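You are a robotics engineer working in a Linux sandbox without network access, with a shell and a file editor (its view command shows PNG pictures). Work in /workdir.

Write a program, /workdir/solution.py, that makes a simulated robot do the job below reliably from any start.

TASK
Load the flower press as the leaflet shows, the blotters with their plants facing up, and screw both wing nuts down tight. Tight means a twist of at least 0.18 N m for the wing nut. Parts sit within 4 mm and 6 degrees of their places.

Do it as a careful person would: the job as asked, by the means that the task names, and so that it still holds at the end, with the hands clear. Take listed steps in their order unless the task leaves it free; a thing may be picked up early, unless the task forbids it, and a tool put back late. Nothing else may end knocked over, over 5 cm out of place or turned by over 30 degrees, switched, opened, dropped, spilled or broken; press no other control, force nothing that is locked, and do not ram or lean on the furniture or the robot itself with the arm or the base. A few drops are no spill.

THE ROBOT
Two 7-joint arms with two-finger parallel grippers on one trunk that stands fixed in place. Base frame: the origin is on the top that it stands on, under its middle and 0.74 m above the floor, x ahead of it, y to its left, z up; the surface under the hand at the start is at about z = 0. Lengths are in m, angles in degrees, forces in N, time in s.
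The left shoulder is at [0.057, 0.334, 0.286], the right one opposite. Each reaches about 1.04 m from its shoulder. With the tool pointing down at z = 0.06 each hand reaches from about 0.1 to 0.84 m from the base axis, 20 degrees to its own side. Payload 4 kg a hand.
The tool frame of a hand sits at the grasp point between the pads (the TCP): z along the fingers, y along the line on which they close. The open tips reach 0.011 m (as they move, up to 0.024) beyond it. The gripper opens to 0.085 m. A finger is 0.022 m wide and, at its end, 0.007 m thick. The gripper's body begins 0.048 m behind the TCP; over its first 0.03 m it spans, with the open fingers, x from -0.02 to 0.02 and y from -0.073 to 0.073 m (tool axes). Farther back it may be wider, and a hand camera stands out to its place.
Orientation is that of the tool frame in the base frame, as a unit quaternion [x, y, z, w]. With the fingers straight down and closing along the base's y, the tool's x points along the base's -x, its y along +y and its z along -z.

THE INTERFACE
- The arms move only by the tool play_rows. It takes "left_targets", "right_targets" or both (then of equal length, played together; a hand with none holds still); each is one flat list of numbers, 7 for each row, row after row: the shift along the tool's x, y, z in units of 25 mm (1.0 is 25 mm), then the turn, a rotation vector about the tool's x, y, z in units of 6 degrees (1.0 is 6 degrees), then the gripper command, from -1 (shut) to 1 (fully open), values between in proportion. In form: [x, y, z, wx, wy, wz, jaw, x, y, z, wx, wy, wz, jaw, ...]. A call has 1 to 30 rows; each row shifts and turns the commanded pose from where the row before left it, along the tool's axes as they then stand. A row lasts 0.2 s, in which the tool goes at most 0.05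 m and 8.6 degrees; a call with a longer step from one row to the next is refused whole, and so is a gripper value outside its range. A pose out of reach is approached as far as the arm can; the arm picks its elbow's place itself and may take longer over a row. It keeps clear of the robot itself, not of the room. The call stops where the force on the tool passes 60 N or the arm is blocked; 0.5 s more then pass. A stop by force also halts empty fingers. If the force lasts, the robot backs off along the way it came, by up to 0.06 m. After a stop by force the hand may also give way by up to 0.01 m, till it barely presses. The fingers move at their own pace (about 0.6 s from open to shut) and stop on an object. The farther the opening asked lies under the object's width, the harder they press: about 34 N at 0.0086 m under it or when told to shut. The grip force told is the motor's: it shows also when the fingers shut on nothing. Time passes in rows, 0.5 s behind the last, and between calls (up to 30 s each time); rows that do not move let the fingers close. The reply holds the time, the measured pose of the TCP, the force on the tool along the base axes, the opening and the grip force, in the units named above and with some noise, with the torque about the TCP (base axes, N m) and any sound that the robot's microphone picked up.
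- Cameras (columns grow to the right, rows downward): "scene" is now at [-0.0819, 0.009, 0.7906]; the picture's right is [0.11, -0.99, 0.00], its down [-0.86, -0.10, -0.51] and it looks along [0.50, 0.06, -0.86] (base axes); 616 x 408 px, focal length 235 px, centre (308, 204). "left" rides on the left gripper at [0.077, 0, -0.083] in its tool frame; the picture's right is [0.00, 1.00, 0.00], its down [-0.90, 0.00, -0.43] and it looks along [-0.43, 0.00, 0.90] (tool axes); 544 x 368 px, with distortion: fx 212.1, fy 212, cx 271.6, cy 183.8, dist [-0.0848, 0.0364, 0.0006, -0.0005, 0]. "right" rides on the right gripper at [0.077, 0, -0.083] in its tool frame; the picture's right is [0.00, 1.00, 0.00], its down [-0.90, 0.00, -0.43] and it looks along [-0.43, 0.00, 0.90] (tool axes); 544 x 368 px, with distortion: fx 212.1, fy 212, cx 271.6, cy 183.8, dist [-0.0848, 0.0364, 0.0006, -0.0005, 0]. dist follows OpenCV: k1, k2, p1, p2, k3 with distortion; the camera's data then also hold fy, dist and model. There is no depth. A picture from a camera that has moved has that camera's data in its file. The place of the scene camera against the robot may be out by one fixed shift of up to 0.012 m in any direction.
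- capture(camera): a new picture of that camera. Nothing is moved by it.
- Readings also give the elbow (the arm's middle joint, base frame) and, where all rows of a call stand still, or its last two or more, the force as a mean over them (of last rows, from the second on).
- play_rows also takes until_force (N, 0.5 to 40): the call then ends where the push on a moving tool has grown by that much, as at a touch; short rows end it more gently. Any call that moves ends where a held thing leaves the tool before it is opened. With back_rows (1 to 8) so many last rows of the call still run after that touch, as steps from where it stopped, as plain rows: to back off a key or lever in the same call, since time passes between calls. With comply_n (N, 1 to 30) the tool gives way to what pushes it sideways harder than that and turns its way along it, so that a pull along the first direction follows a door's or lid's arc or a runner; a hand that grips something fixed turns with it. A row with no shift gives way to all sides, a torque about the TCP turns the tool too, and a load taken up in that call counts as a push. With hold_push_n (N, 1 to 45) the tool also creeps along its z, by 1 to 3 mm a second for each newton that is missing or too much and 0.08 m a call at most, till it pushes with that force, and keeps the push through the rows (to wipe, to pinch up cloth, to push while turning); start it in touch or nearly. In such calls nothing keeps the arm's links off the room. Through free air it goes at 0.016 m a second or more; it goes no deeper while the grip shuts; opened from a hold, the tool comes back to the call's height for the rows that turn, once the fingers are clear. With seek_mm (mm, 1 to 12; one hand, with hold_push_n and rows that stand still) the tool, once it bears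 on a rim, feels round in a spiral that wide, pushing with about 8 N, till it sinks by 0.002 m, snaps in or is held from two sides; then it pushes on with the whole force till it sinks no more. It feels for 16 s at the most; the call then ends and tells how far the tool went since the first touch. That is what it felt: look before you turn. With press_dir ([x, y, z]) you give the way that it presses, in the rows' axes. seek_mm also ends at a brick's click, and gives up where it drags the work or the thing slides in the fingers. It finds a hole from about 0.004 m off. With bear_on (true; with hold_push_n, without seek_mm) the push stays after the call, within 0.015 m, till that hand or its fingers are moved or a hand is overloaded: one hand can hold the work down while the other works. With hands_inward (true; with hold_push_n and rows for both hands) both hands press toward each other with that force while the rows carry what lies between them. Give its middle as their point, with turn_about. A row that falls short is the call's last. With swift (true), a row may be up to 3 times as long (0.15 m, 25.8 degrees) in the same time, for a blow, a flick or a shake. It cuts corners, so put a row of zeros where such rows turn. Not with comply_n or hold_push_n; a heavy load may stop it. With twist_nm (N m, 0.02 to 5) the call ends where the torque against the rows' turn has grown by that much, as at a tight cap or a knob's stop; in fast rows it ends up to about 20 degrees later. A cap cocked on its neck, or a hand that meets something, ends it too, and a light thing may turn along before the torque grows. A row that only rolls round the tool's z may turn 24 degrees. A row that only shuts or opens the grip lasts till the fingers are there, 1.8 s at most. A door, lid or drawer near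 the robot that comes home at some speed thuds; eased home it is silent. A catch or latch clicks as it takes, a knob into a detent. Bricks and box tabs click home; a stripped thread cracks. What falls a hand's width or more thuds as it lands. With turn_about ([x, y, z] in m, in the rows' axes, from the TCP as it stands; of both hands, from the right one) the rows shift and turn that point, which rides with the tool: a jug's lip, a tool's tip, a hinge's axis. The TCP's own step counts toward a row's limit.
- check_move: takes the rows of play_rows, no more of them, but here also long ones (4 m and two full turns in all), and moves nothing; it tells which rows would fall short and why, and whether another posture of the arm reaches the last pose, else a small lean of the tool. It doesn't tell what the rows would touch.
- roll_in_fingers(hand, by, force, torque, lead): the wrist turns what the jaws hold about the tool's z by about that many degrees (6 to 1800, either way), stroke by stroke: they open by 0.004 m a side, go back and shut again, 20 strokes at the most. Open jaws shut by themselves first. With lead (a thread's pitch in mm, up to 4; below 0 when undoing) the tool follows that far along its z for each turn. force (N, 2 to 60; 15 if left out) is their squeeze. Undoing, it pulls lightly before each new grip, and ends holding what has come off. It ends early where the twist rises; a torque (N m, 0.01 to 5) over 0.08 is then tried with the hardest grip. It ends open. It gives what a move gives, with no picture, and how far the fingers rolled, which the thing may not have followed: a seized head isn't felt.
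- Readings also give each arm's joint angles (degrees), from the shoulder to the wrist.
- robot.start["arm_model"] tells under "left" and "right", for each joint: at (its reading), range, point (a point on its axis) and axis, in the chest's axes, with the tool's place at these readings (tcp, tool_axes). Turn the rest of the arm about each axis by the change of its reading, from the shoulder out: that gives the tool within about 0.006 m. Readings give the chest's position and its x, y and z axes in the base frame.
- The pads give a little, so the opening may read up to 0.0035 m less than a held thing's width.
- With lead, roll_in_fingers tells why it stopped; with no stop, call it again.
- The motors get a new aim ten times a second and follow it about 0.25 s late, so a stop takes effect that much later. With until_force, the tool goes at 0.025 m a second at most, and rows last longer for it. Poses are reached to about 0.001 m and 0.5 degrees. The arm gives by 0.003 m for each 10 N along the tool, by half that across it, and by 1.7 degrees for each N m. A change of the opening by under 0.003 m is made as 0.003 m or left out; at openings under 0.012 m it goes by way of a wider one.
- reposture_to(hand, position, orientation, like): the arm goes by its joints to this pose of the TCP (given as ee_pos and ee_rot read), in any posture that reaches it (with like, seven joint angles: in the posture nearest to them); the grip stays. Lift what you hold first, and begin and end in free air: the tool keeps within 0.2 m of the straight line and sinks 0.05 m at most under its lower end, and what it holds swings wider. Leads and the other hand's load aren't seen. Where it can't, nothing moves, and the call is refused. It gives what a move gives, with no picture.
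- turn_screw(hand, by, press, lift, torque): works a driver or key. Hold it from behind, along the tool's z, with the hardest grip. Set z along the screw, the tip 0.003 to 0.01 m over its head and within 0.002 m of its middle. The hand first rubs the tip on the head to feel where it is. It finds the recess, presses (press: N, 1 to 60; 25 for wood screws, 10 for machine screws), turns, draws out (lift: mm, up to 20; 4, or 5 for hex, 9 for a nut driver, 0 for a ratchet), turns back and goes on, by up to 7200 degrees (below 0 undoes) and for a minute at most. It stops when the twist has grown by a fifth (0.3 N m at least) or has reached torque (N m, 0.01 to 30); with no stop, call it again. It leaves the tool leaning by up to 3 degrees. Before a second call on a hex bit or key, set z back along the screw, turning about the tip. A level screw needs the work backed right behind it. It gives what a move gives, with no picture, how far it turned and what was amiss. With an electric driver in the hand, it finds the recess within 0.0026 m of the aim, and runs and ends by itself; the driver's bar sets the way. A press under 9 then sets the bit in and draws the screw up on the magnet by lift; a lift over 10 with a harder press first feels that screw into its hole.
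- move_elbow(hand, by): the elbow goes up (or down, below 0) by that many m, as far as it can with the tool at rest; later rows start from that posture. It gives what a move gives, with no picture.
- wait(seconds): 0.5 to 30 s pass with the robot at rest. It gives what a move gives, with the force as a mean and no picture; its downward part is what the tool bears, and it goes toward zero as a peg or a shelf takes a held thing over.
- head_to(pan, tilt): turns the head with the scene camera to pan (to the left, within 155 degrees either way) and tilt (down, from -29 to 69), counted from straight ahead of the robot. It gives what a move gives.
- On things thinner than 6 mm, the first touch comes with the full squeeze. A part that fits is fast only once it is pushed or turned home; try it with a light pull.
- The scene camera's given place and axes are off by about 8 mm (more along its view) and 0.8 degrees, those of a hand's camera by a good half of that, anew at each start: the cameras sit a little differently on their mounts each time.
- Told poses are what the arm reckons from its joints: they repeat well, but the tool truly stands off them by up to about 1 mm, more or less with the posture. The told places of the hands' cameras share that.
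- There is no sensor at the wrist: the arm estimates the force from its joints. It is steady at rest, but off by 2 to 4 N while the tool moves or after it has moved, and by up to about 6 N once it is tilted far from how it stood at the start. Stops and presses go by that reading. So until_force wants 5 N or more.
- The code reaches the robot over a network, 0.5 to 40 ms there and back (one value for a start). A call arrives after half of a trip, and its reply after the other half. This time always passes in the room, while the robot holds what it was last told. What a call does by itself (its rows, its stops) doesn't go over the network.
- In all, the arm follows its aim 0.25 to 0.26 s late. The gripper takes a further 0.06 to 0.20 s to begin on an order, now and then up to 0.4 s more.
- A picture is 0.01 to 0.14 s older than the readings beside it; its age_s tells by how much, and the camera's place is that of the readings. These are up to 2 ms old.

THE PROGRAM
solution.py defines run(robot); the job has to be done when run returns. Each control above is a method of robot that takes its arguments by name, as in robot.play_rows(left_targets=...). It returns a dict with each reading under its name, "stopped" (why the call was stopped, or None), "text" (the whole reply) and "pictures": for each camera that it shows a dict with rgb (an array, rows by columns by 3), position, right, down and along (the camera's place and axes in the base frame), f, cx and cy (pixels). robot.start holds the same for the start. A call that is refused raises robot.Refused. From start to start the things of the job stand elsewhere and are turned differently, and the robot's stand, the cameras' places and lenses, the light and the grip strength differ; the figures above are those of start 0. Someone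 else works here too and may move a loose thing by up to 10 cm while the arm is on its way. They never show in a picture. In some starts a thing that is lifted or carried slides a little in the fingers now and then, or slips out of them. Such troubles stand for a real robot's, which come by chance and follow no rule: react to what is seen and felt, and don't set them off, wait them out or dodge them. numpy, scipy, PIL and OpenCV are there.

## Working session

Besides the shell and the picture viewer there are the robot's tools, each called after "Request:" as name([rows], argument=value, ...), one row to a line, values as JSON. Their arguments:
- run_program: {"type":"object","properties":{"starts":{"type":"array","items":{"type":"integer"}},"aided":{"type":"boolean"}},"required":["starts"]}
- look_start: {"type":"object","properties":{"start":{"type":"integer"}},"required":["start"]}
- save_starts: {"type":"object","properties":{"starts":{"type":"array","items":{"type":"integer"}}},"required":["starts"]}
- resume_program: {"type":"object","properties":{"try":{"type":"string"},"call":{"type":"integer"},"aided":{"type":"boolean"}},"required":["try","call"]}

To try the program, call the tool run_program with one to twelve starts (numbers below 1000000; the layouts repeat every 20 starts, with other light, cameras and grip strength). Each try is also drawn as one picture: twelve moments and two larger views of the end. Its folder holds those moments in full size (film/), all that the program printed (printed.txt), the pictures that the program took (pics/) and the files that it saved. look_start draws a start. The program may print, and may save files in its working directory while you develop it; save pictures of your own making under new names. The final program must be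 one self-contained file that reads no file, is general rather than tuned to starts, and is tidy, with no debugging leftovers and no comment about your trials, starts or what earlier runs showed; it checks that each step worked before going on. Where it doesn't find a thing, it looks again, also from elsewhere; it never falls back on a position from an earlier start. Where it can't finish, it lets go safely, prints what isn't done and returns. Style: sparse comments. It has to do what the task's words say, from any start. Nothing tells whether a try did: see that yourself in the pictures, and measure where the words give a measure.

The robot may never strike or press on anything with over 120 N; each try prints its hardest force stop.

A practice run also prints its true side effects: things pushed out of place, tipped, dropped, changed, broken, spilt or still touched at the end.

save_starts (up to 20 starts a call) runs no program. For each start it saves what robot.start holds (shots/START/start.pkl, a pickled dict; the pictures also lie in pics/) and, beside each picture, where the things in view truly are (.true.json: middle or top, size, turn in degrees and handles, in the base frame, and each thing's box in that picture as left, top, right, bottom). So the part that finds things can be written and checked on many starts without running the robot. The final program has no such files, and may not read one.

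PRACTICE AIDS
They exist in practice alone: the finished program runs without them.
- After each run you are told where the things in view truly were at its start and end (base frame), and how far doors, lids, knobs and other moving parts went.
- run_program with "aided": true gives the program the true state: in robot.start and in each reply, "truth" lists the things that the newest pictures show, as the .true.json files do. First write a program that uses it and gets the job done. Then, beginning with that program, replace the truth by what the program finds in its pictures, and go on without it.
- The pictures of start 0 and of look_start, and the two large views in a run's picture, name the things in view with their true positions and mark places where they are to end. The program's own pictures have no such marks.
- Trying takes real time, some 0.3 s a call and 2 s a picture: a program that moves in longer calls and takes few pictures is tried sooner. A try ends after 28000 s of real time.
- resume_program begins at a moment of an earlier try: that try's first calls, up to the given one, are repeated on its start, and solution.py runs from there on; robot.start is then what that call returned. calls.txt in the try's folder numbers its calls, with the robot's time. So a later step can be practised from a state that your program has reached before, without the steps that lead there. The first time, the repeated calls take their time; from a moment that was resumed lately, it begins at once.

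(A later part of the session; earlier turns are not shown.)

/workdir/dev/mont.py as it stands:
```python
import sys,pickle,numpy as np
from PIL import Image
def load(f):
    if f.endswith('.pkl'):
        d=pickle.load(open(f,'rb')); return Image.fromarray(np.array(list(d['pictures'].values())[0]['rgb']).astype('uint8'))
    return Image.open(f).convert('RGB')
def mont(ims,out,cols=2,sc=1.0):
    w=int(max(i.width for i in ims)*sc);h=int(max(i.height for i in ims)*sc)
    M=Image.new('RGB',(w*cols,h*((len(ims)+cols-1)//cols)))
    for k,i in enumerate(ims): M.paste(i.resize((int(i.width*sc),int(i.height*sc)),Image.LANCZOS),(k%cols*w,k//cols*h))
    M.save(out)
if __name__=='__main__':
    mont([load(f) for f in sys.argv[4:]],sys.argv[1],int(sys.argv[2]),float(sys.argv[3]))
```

```bash
cd /workdir && cat > dev/showdata.py <<'EOF'
import sys,pickle,numpy as np
sys.path.insert(0,'dev')
from mont import mont
from PIL import Image, ImageDraw
s=sys.argv[1]
T,out=pickle.load(open(f'runs/011_start{s}/data.pkl','rb'))
ims=[]
for i,(tag,side,d) in enumerate(out):
    im=Image.fromarray(np.array(d['picture']['rgb']).astype('uint8')); ImageDraw.Draw(im).text((5,5),f'{i} {tag} {side}',fill=(255,0,0)); ims.append(im)
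mont(ims[:3],'/tmp/a.png',2,1.3); mont(ims[3:],'/tmp/b.png',4,0.85)
for t in T: print(t)
print(out[0][2]['picture'].keys(), out[4][2]['picture'].keys())
EOF
python3 dev/showdata.py 0
```

```text
{'name': 'corrugated card', 'centre': [0.56, 0.428, 0.016], 'size': [0.17, 0.054, 0.004], 'yaw': -137.0, 'tilt': 0, 'foot_top_z': [0.014, 0.018]}
{'name': 'daisy blotter', 'centre': [0.255, 0.029, 0.016], 'size': [0.17, 0.054, 0.003], 'yaw': -154.0, 'tilt': 0, 'foot_top_z': [0.014, 0.017]}
{'name': 'corrugated card', 'centre': [0.294, -0.052, 0.016], 'size': [0.17, 0.054, 0.004], 'yaw': -154.0, 'tilt': 0, 'foot_top_z': [0.014, 0.018]}
{'name': 'fern blotter', 'centre': [0.622, 0.362, 0.016], 'size': [0.17, 0.054, 0.003], 'yaw': -137.0, 'tilt': 0, 'foot_top_z': [0.014, 0.017]}
{'name': 'corrugated card', 'centre': [0.216, 0.11, 0.016], 'size': [0.17, 0.054, 0.004], 'yaw': -154.0, 'tilt': 0, 'foot_top_z': [0.014, 0.018]}
{'name': 'press top board', 'centre': [0.683, 0.297, 0.02], 'size': [0.17, 0.054, 0.012], 'yaw': -137.0, 'tilt': 0, 'foot_top_z': [0.014, 0.026]}
{'name': 'wing nut', 'centre': [0.427, 0.434, 0.009], 'size': [0.033, 0.018, 0.018], 'yaw': 65.0, 'tilt': 0, 'foot_top_z': [0.0, 0.018]}
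{'name': 'wing nut', 'centre': [0.413, 0.363, 0.009], 'size': [0.033, 0.018, 0.018], 'yaw': 84.0, 'tilt': 0, 'foot_top_z': [0.0, 0.018]}
{'name': 'candle mold leaflet', 'centre': [0.133, -0.494, 0.133], 'size': [0.42, 0.193, 0.265], 'yaw': -135.0, 'tilt': 0, 'foot_top_z': [0.0, 0.265]}
{'name': 'wick pin', 'centre': [-0.138, -0.491, 0.052], 'size': [0.033, 0.033, 0.104], 'yaw': -135.0, 'tilt': 0, 'foot_top_z': [0.0, 0.104]}
{'name': 'sheet rest', 'centre': [0.255, 0.029, 0.007], 'size': [0.102, 0.262, 0.014], 'yaw': -154.0, 'tilt': 0, 'foot_top_z': [0.0, 0.014]}
{'name': 'flower press leaflet', 'centre': [0.655, 0.041, 0.133], 'size': [0.42, 0.193, 0.265], 'yaw': -137.0, 'tilt': 0, 'foot_top_z': [0.0, 0.265]}
{'name': 'press bottom board', 'centre': [0.453, 0.198, 0.032], 'size': [0.17, 0.054, 0.054], 'yaw': -135.0, 'tilt': 0, 'foot_top_z': [0.005, 0.059]}
{'name': 'six-sided mold tube', 'centre': [0.117, -0.088, 0.038], 'size': [0.051, 0.044, 0.075], 'yaw': -143.0, 'tilt': 0, 'foot_top_z': [0.0, 0.075]}
{'name': 'round mold tube', 'centre': [0.163, -0.191, 0.038], 'size': [0.044, 0.044, 0.075], 'yaw': -135.0, 'tilt': 0, 'foot_top_z': [0.0, 0.075]}
{'name': 'square mold tube', 'centre': [0.064, -0.156, 0.038], 'size': [0.044, 0.044, 0.075], 'yaw': -123.0, 'tilt': 0, 'foot_top_z': [0.0, 0.075]}
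{'name': 'ark mast', 'centre': [0.725, 0.795, 0.068], 'size': [0.012, 0.012, 0.125], 'yaw': -135.0, 'tilt': 0, 'foot_top_z': [0.005, 0.13]}
{'name': 'sheet rest', 'centre': [0.622, 0.362, 0.007], 'size': [0.102, 0.262, 0.014], 'yaw': -137.0, 'tilt': 0, 'foot_top_z': [0.0, 0.014]}
dict_keys(['position', 'right', 'down', 'along', 'f', 'cx', 'cy', 'age_s', 'rgb']) dict_keys(['position', 'right', 'down', 'along', 'f', 'cx', 'cy', 'fy', 'dist', 'model', 'age_s', 'rgb'])
```

View /tmp/a.png

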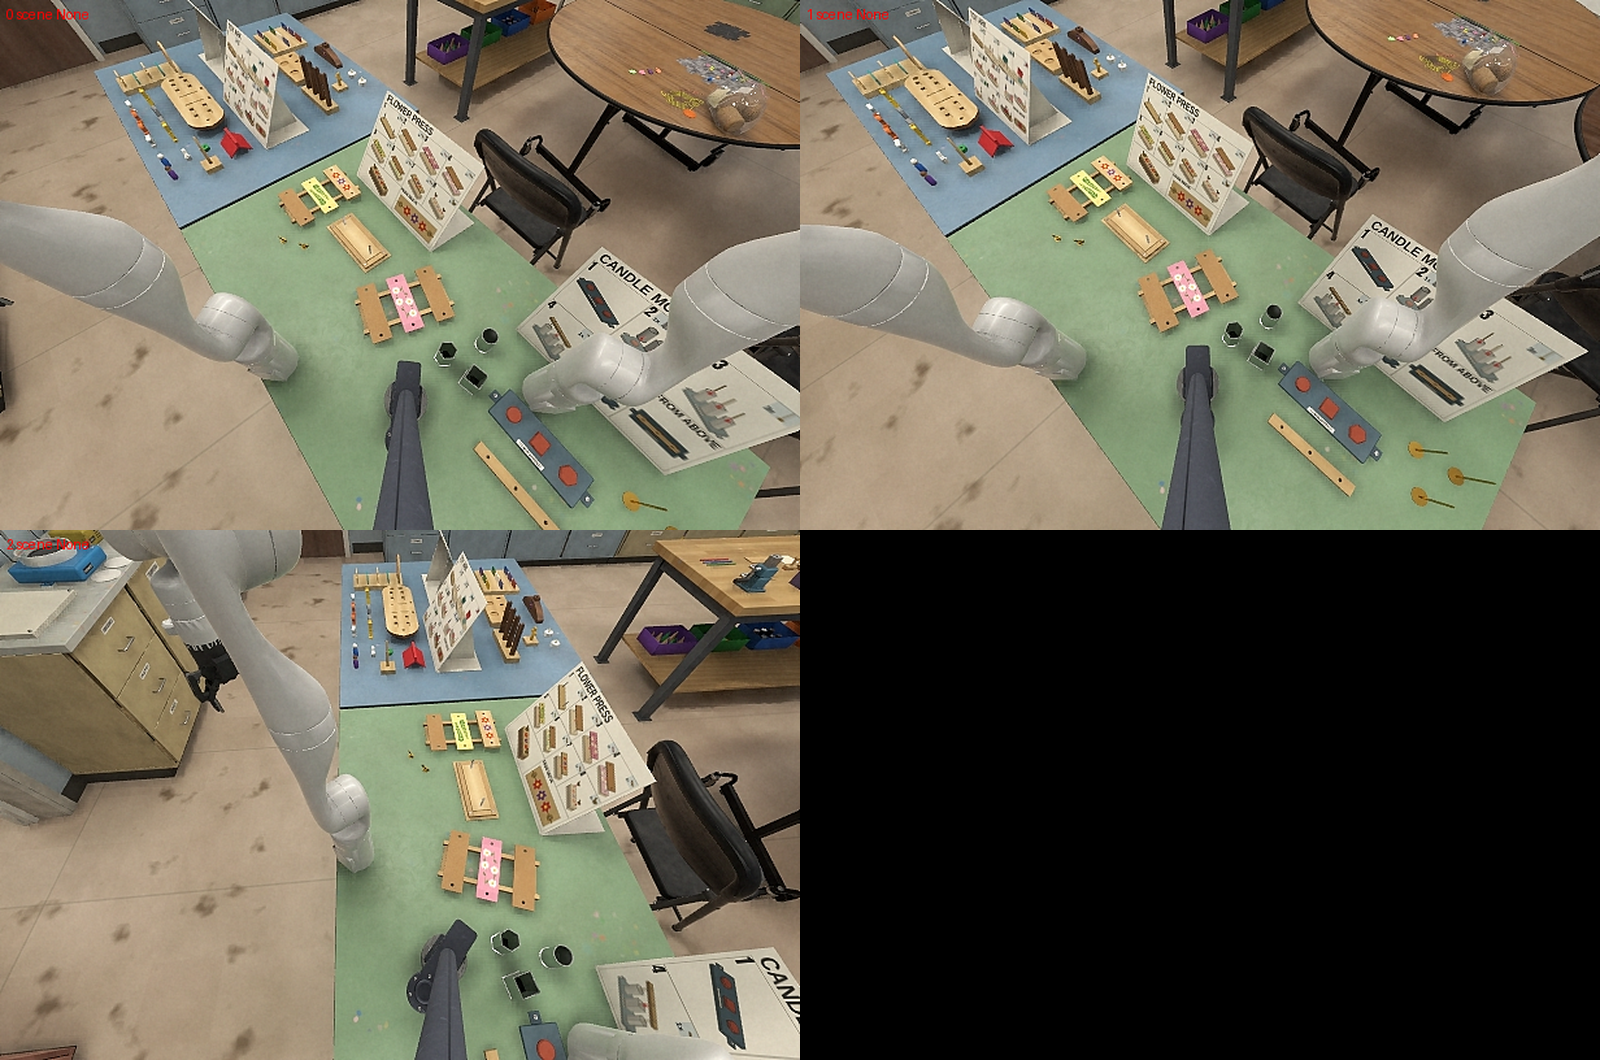

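View /tmp/b.png

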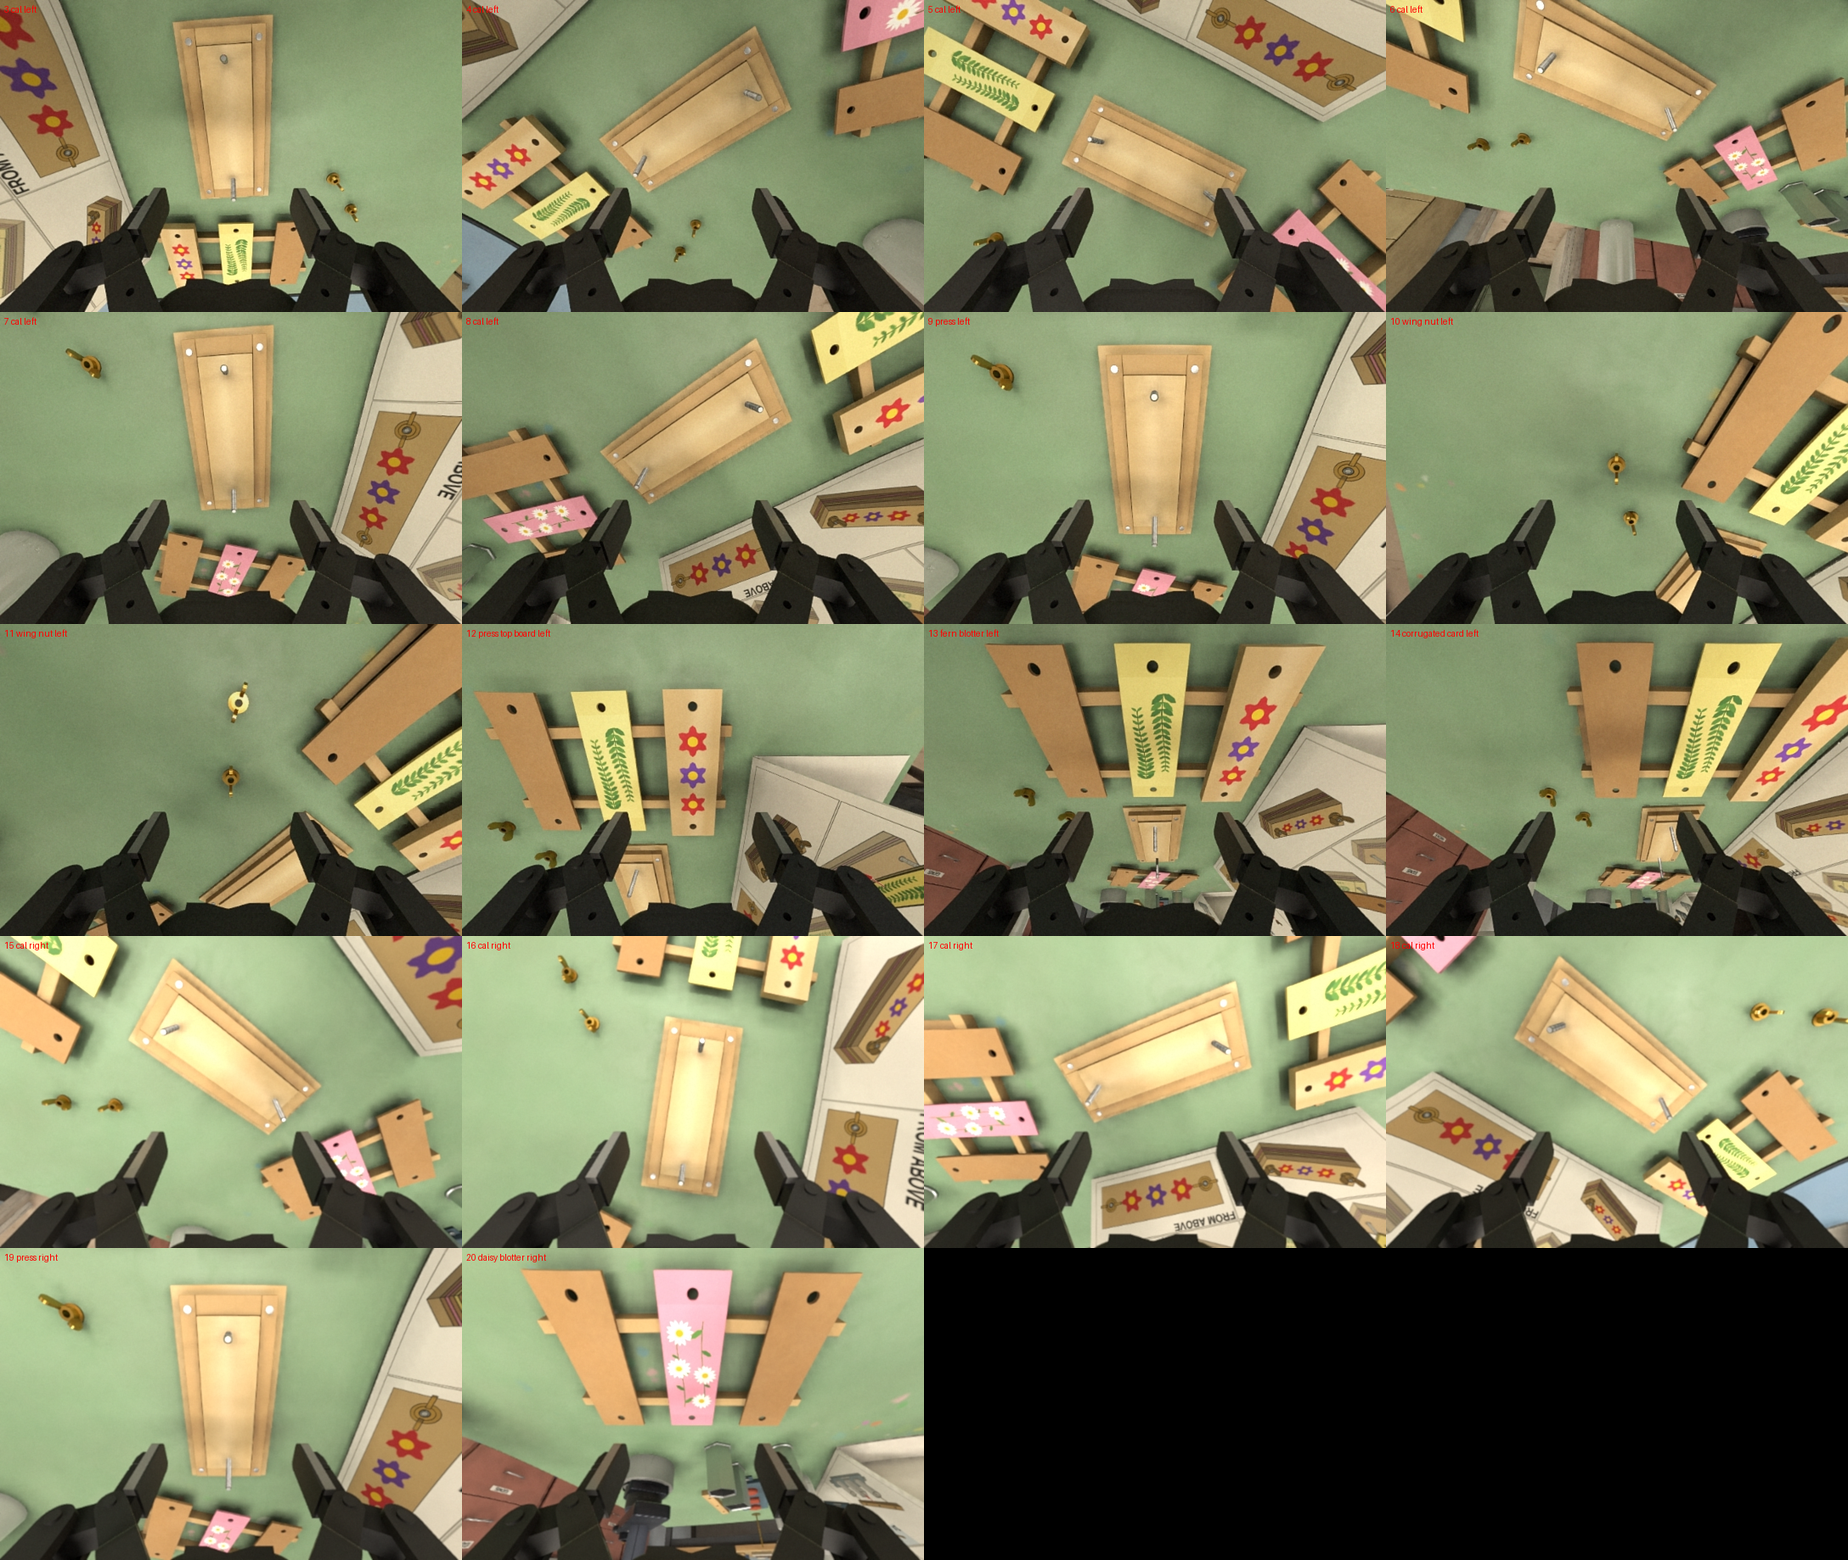

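```bash
cd /workdir && cat > /tmp/s.py <<'EOF'
import sys,pickle,numpy as np
sys.path.insert(0,'dev')
from mont import mont
from PIL import Image, ImageDraw
ims=[]
for s in (2,9,10,13,18):
    T,out=pickle.load(open(f'runs/011_start{s}/data.pkl','rb'))
    for i in (1,2) if s==10 else (1,):
        im=Image.fromarray(np.array(out[i][2]['picture']['rgb']).astype('uint8')); ImageDraw.Draw(im).text((5,5),f'{s} {i}',fill=(255,0,0)); ims.append(im)
mont(ims,'/tmp/a.png',2,1.4)
EOF
python3 /tmp/s.py
```

```text
(no output)
```

View /tmp/a.png

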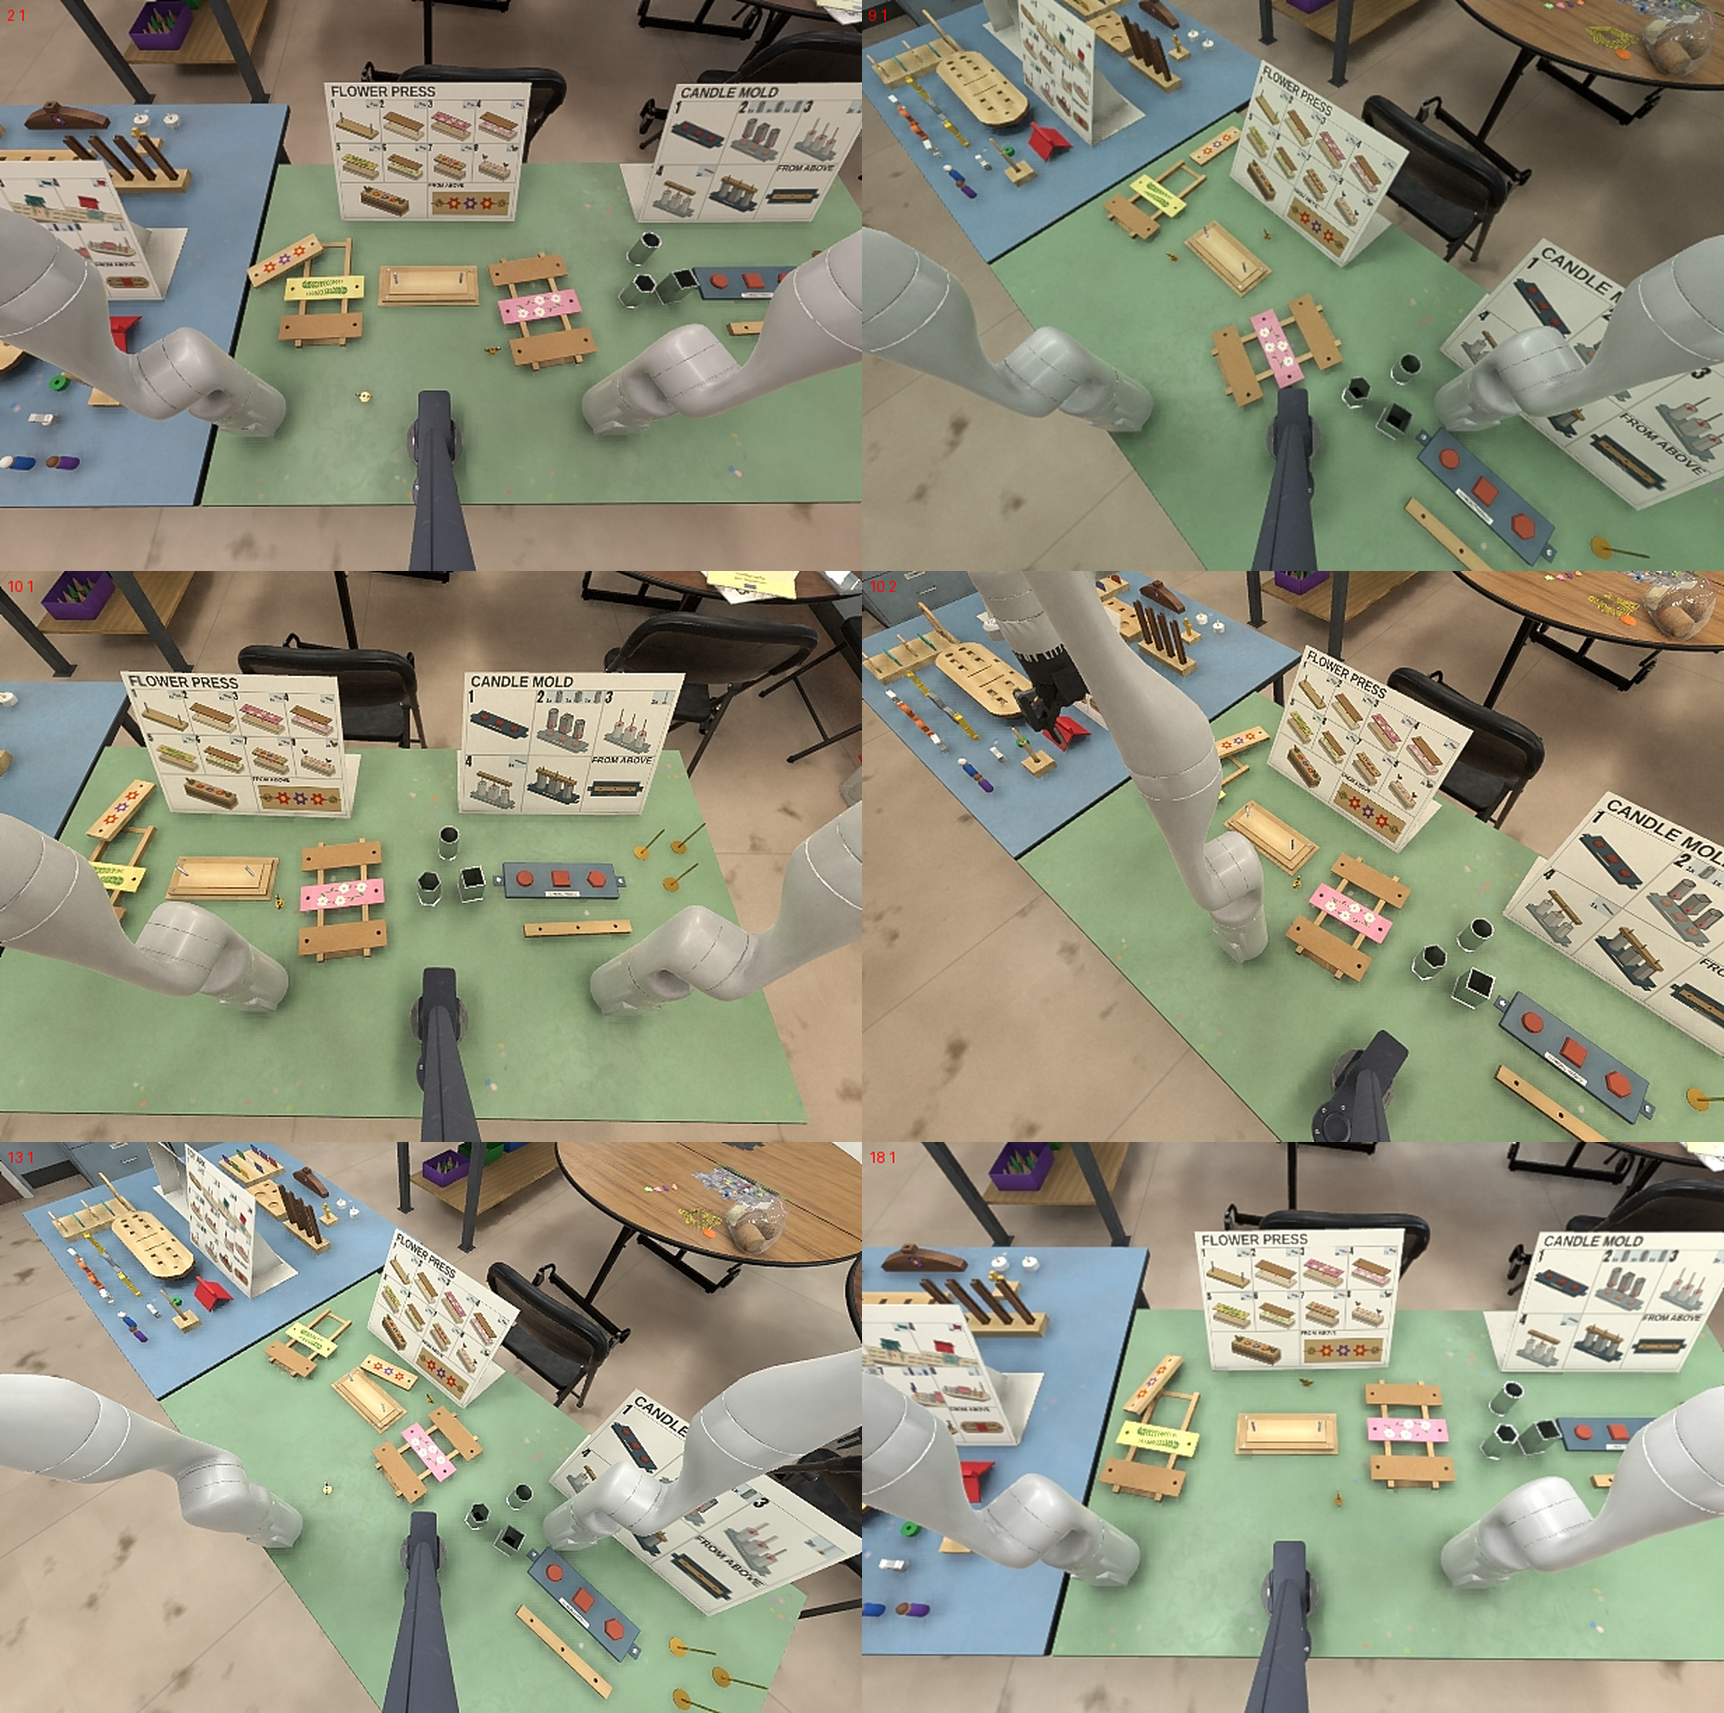

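```bash
cd /workdir && cat > /tmp/s.py <<'EOF'
import sys,pickle,numpy as np
sys.path.insert(0,'dev')
from mont import mont
from PIL import Image, ImageDraw
ims=[]
for s in (0,2,9,10,13,18):
    T,out=pickle.load(open(f'runs/011_start{s}/data.pkl','rb'))
    print(s,[(i,o[0][:8],o[1]) for i,o in enumerate(out) if i>2])
    for i,o in enumerate(out):
        if 'top' in o[0] or (o[0]=='press' and o[1]=='left'):
            im=Image.fromarray(np.array(out[i][2]['picture']['rgb']).astype('uint8')).crop((150,20,400,300)); ImageDraw.Draw(im).text((5,5),f'{s} {i}',fill=(255,0,0)); ims.append(im)
mont(ims,'/tmp/a.png',4,1.9)
EOF
python3 /tmp/s.py
```

```text
0 [(3, 'cal', 'left'), (4, 'cal', 'left'), (5, 'cal', 'left'), (6, 'cal', 'left'), (7, 'cal', 'left'), (8, 'cal', 'left'), (9, 'press', 'left'), (10, 'wing nut', 'left'), (11, 'wing nut', 'left'), (12, 'press to', 'left'), (13, 'fern blo', 'left'), (14, 'corrugat', 'left'), (15, 'cal', 'right'), (16, 'cal', 'right'), (17, 'cal', 'right'), (18, 'cal', 'right'), (19, 'press', 'right'), (20, 'daisy bl', 'right')]
2 [(3, 'cal', 'left'), (4, 'cal', 'left'), (5, 'cal', 'left'), (6, 'cal', 'left'), (7, 'cal', 'left'), (8, 'cal', 'left'), (9, 'press', 'left'), (10, 'wing nut', 'left'), (11, 'press to', 'left'), (12, 'daisy bl', 'left'), (13, 'fern blo', 'left'), (14, 'cal', 'right'), (15, 'cal', 'right'), (16, 'cal', 'right'), (17, 'cal', 'right'), (18, 'cal', 'right'), (19, 'cal', 'right'), (20, 'press', 'right'), (21, 'wing nut', 'right'), (22, 'corrugat', 'right')]
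9 [(3, 'cal', 'left'), (4, 'cal', 'left'), (5, 'cal', 'left'), (6, 'cal', 'left'), (7, 'cal', 'left'), (8, 'cal', 'left'), (9, 'press', 'left'), (10, 'wing nut', 'left'), (11, 'wing nut', 'left'), (12, 'press to', 'left'), (13, 'fern blo', 'left'), (14, 'corrugat', 'left'), (15, 'cal', 'right'), (16, 'cal', 'right'), (17, 'cal', 'right'), (18, 'cal', 'right'), (19, 'cal', 'right'), (20, 'cal', 'right'), (21, 'press', 'right'), (22, 'daisy bl', 'right')]
10 [(3, 'cal', 'left'), (4, 'cal', 'left'), (5, 'cal', 'left'), (6, 'cal', 'left'), (7, 'cal', 'left'), (8, 'press', 'left'), (9, 'wing nut', 'left'), (10, 'press to', 'left'), (11, 'fern blo', 'left'), (12, 'corrugat', 'left'), (13, 'cal', 'right'), (14, 'daisy bl', 'right')]
13 [(3, 'cal', 'left'), (4, 'cal', 'left'), (5, 'cal', 'left'), (6, 'cal', 'left'), (7, 'cal', 'left'), (8, 'cal', 'left'), (9, 'press', 'left'), (10, 'press to', 'left'), (11, 'fern blo', 'left'), (12, 'corrugat', 'left'), (13, 'cal', 'right'), (14, 'cal', 'right'), (15, 'cal', 'right'), (16, 'cal', 'right'), (17, 'cal', 'right'), (18, 'cal', 'right'), (19, 'press', 'right'), (20, 'wing nut', 'right')]
18 [(3, 'cal', 'left'), (4, 'cal', 'left'), (5, 'cal', 'left'), (6, 'cal', 'left'), (7, 'cal', 'left'), (8, 'cal', 'left'), (9, 'press', 'left'), (10, 'wing nut', 'left'), (11, 'press to', 'left'), (12, 'fern blo', 'left'), (13, 'cal', 'right'), (14, 'cal', 'right'), (15, 'cal', 'right'), (16, 'cal', 'right'), (17, 'cal', 'right'), (18, 'cal', 'right'), (19, 'press', 'right'), (20, 'wing nut', 'right'), (21, 'daisy bl', 'right'), (22, 'corrugat', 'right')]
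```

View /tmp/a.png

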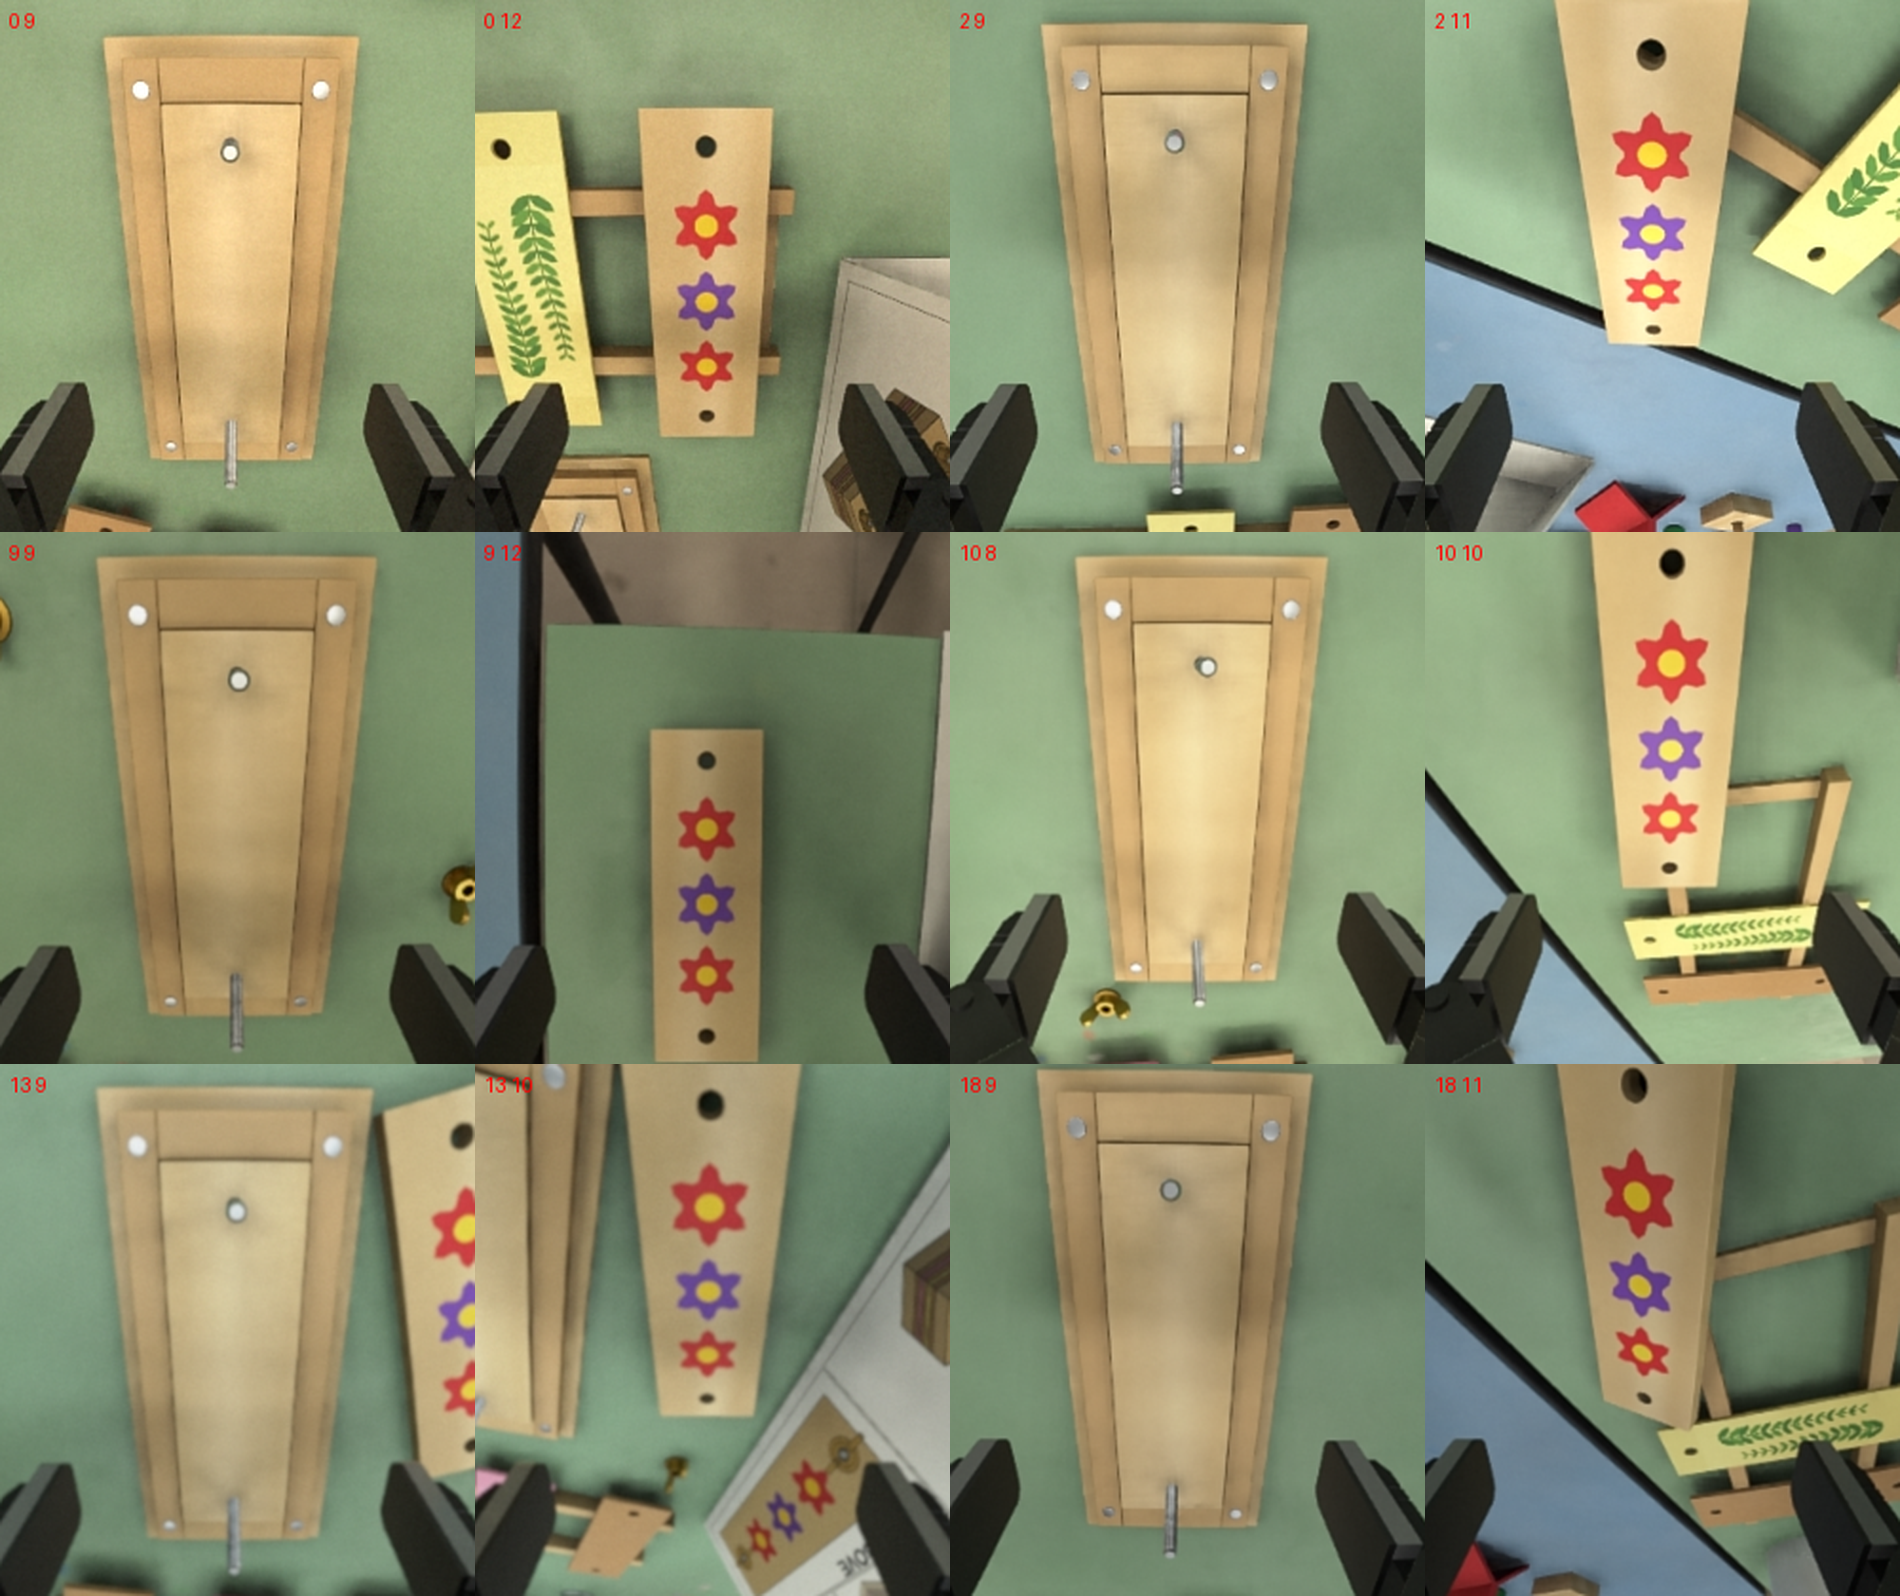

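```bash
cd /workdir && cat dev/col.py | head -30; cat > dev/common.py <<'EOF'
import sys,pickle,json,glob,numpy as np,cv2
sys.path.insert(0,'/workdir/dev')
from mont import mont
from PIL import Image, ImageDraw
def proj(p,pts):
    R=np.array([p['right'],p['down'],p['along']]); c=(np.array(pts,float).reshape(-1,3)-p['position'])@R.T
    K=np.array([[p['f'],0,p['cx']],[0,p.get('fy',p['f']),p['cy']],[0,0,1]])
    return cv2.projectPoints(c,np.zeros(3),np.zeros(3),K,np.array(p.get('dist',[0]*5),float))[0].reshape(-1,2),c[:,2]
def data(s): return pickle.load(open(f'/workdir/runs/011_start{s}/data.pkl','rb'))
STARTS=(0,2,9,10,13,18)
EOF
cat > /tmp/s.py <<'EOF'
import sys; sys.path.insert(0,'dev')
from common import *
ims=[]
for s in STARTS:
    T,out=data(s)
    for i,o in enumerate(out[3:],3):
        for t in o[2]['truth']:
            if 'nut' in t['name']:
                (uv,),(z,)=proj(o[2]['picture'],t['centre'])
                if z<0.165 and 20<uv[0]<520 and 20<uv[1]<220:
                    r=int(0.026*212/z)
                    im=Image.fromarray(np.array(o[2]['picture']['rgb']).astype('uint8')).crop((uv[0]-r,uv[1]-r,uv[0]+r,uv[1]+r)).resize((280,280),Image.BICUBIC); ImageDraw.Draw(im).text((5,5),f'{s} {i}',fill=(255,0,0)); ims.append(im)
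mont(ims[:30],'/tmp/a.png',6,1)
print({k:v for k,v in o[2]['picture'].items() if k!='rgb'})
EOF
python3 /tmp/s.py
```

```text
import pickle,json,numpy as np,cv2
def proj(p,X):
    R=np.array([p['right'],p['down'],p['along']]).T
    K=np.array([[p['f'],0,p['cx']],[0,p.get('fy',p['f']),p['cy']],[0,0,1]])
    return cv2.projectPoints((np.array(X,float).reshape(-1,3)-p['position'])@R,np.zeros(3),np.zeros(3),K,p.get('dist',np.zeros(5)))[0][:,0]
pts={'corrugated card':{'card':[(x,y) for x in(-.05,0,.05) for y in(-.01,.01)]},'daisy blotter':{'pink':[(x,y) for x in(-.07,.07) for y in(-.015,.015)]},'fern blotter':{'yel':[(x,y) for x in(-.07,.07) for y in(-.015,.015)]},
'press top board':{'top':[(x,y) for x in(-.065,.065) for y in(-.015,.015)],'red':[(x,0) for x in(-.028,-.046,.028,.046)],'vio':[(.009,0),(-.009,0)]},'press bottom board':{'base':[(x,0) for x in(-.03,0,.03)],'rail':[(x,y) for x in(-.03,.03) for y in(-.034,.034)]},'wing nut':{'nut':[(x,y) for x in(-.004,.004) for y in(-.004,.004)]}}
S={};leaf=[]
for s in range(20):
  d=pickle.load(open(f'shots/{s}/start.pkl','rb'))
  for c,p in d['pictures'].items():
    im=p['rgb'].astype('f4')+8; L=np.log(im); F=np.dstack([L[...,0]-L[...,1],L[...,2]-L[...,1],L[...,1]])
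    g=(F[...,0]<-.04)&(F[...,1]<-.06)&(im[...,1]>70); m=np.median(F[g],0); S.setdefault(('table',c=='scene'),[]).append(m); F=F-m
    for t in json.load(open(f'shots/{s}/pics/000_{c}.true.json'))['things']:
      a=np.radians(t['yaw']); ca,sa=np.cos(a),np.sin(a)
      if t['name']=='flower press leaflet' and c=='scene':
        u,v=np.meshgrid(np.linspace(-.21,.21,210),np.linspace(1,0,140)); y=-.0965*(1-v)
        X=np.stack([t['centre'][0]+u*ca-y*sa,t['centre'][1]+u*sa+y*ca,v*.265],-1); mp=proj(p,X).reshape(140,210,2).astype('f4'); leaf.append(cv2.remap(p['rgb'],mp,None,1))
        S.setdefault(('leaflet',True),[]).append(np.median(cv2.remap(F,mp,None,1)[100:].reshape(-1,3),0))
      for k,P in pts.get(t['name'],{}).items():
        z={'base':.017,'rail':.016,'nut':.007}.get(k,t['foot_top_z'][1])
        uv=proj(p,[(t['centre'][0]+x*ca-y*sa,t['centre'][1]+x*sa+y*ca,z) for x,y in P]).round().astype(int)
        uv=uv[(uv>=0).all(1)&(uv[:,0]<im.shape[1])&(uv[:,1]<(im.shape[0] if c=='scene' else 230))]
        if len(uv)==len(P): S.setdefault((k,c=='scene'),[]).append(np.median(F[uv[:,1],uv[:,0]],0))
for k in sorted(S):
    A=np.array(S[k]); print(k,len(A),*[np.percentile(A[:,i],[0,15,50,85,100]).round(2) for i in range(3)])
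cv2.imwrite('dev/a.png',np.vstack([np.hstack(leaf[i:i+5]) for i in range(0,20,5)])[...,::-1])
ims=[cv2.resize(pickle.load(open(f'shots/{s}/start.pkl','rb'))['pictures'][c]['rgb'][:260],None,fx=.42,fy=.42,interpolation=cv2.INTER_AREA) for s in range(20) for c in('left','right')]
cv2.imwrite('dev/b.png',np.vstack([np.hstack(ims[i:i+5]) for i in range(0,40,5)])[...,::-1])
{'position': array([0.2361, 0.3781, 0.1985]), 'right': array([ 9.818e-01, -1.898e-01, -8.000e-04]), 'down': array([-0.1711, -0.887 ,  0.4288]), 'along': array([-0.082 , -0.4208, -0.9034]), 'f': 212.1, 'cx': 271.6, 'cy': 183.8, 'fy': 212.0, 'dist': array([-0.0848,  0.0364,  0.0006, -0.0005,  0.    ]), 'model': 'radial', 'age_s': 0.023}
```

View /tmp/a.png

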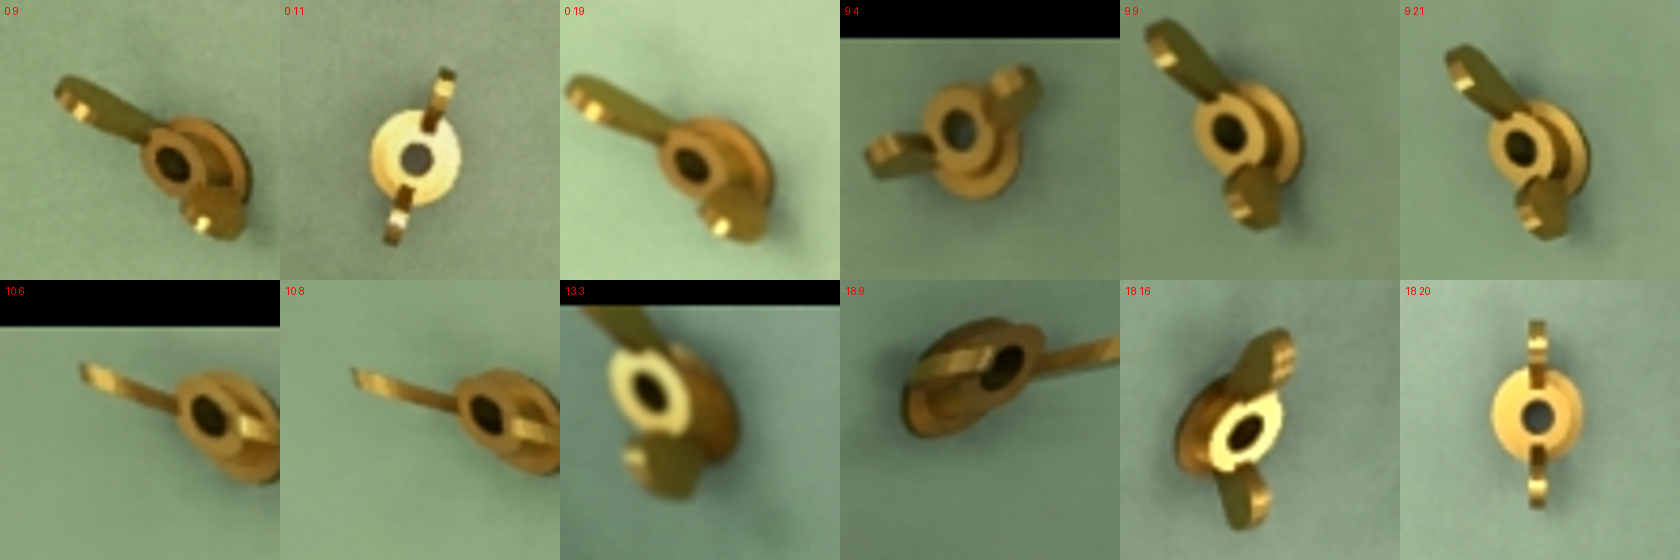

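```bash
cd /workdir && ls runs/004_start5/*.pkl runs/003_start5/*.pkl runs/002_start5/*.pkl; python3 dev/mont.py /tmp/a.png 3 1.15 runs/004_start5/above[0-5].pkl runs/004_start5/stack.pkl runs/004_start5/nut.pkl runs/003_start5/card5.pkl
```

```text
runs/002_start5/card0.pkl
runs/002_start5/card1.pkl
runs/002_start5/card2.pkl
runs/002_start5/card3.pkl
runs/002_start5/leaf.pkl
runs/002_start5/leaf1.pkl
runs/002_start5/leaf2.pkl
runs/002_start5/nut0.pkl
runs/002_start5/press0.pkl
runs/002_start5/press1.pkl
runs/002_start5/press2.pkl
runs/002_start5/rest0.pkl
runs/002_start5/rest1.pkl
runs/003_start5/card1.pkl
runs/003_start5/card2.pkl
runs/003_start5/card3_37.pkl
runs/003_start5/card3_60.pkl
runs/003_start5/card3_69.pkl
runs/003_start5/card3_73.pkl
runs/003_start5/card4.pkl
runs/003_start5/card5.pkl
runs/003_start5/n0.pkl
runs/003_start5/n1.pkl
runs/003_start5/n2.pkl
runs/003_start5/n3.pkl
runs/003_start5/n4.pkl
runs/003_start5/n5_0.pkl
runs/003_start5/n5_1.pkl
runs/003_start5/n5_2.pkl
runs/003_start5/n6_0.pkl
runs/003_start5/n6_1.pkl
runs/004_start5/above0.pkl
runs/004_start5/above1.pkl
runs/004_start5/above2.pkl
runs/004_start5/above3.pkl
runs/004_start5/above4.pkl
runs/004_start5/above5.pkl
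runs/004_start5/nut.pkl
runs/004_start5/stack.pkl
```

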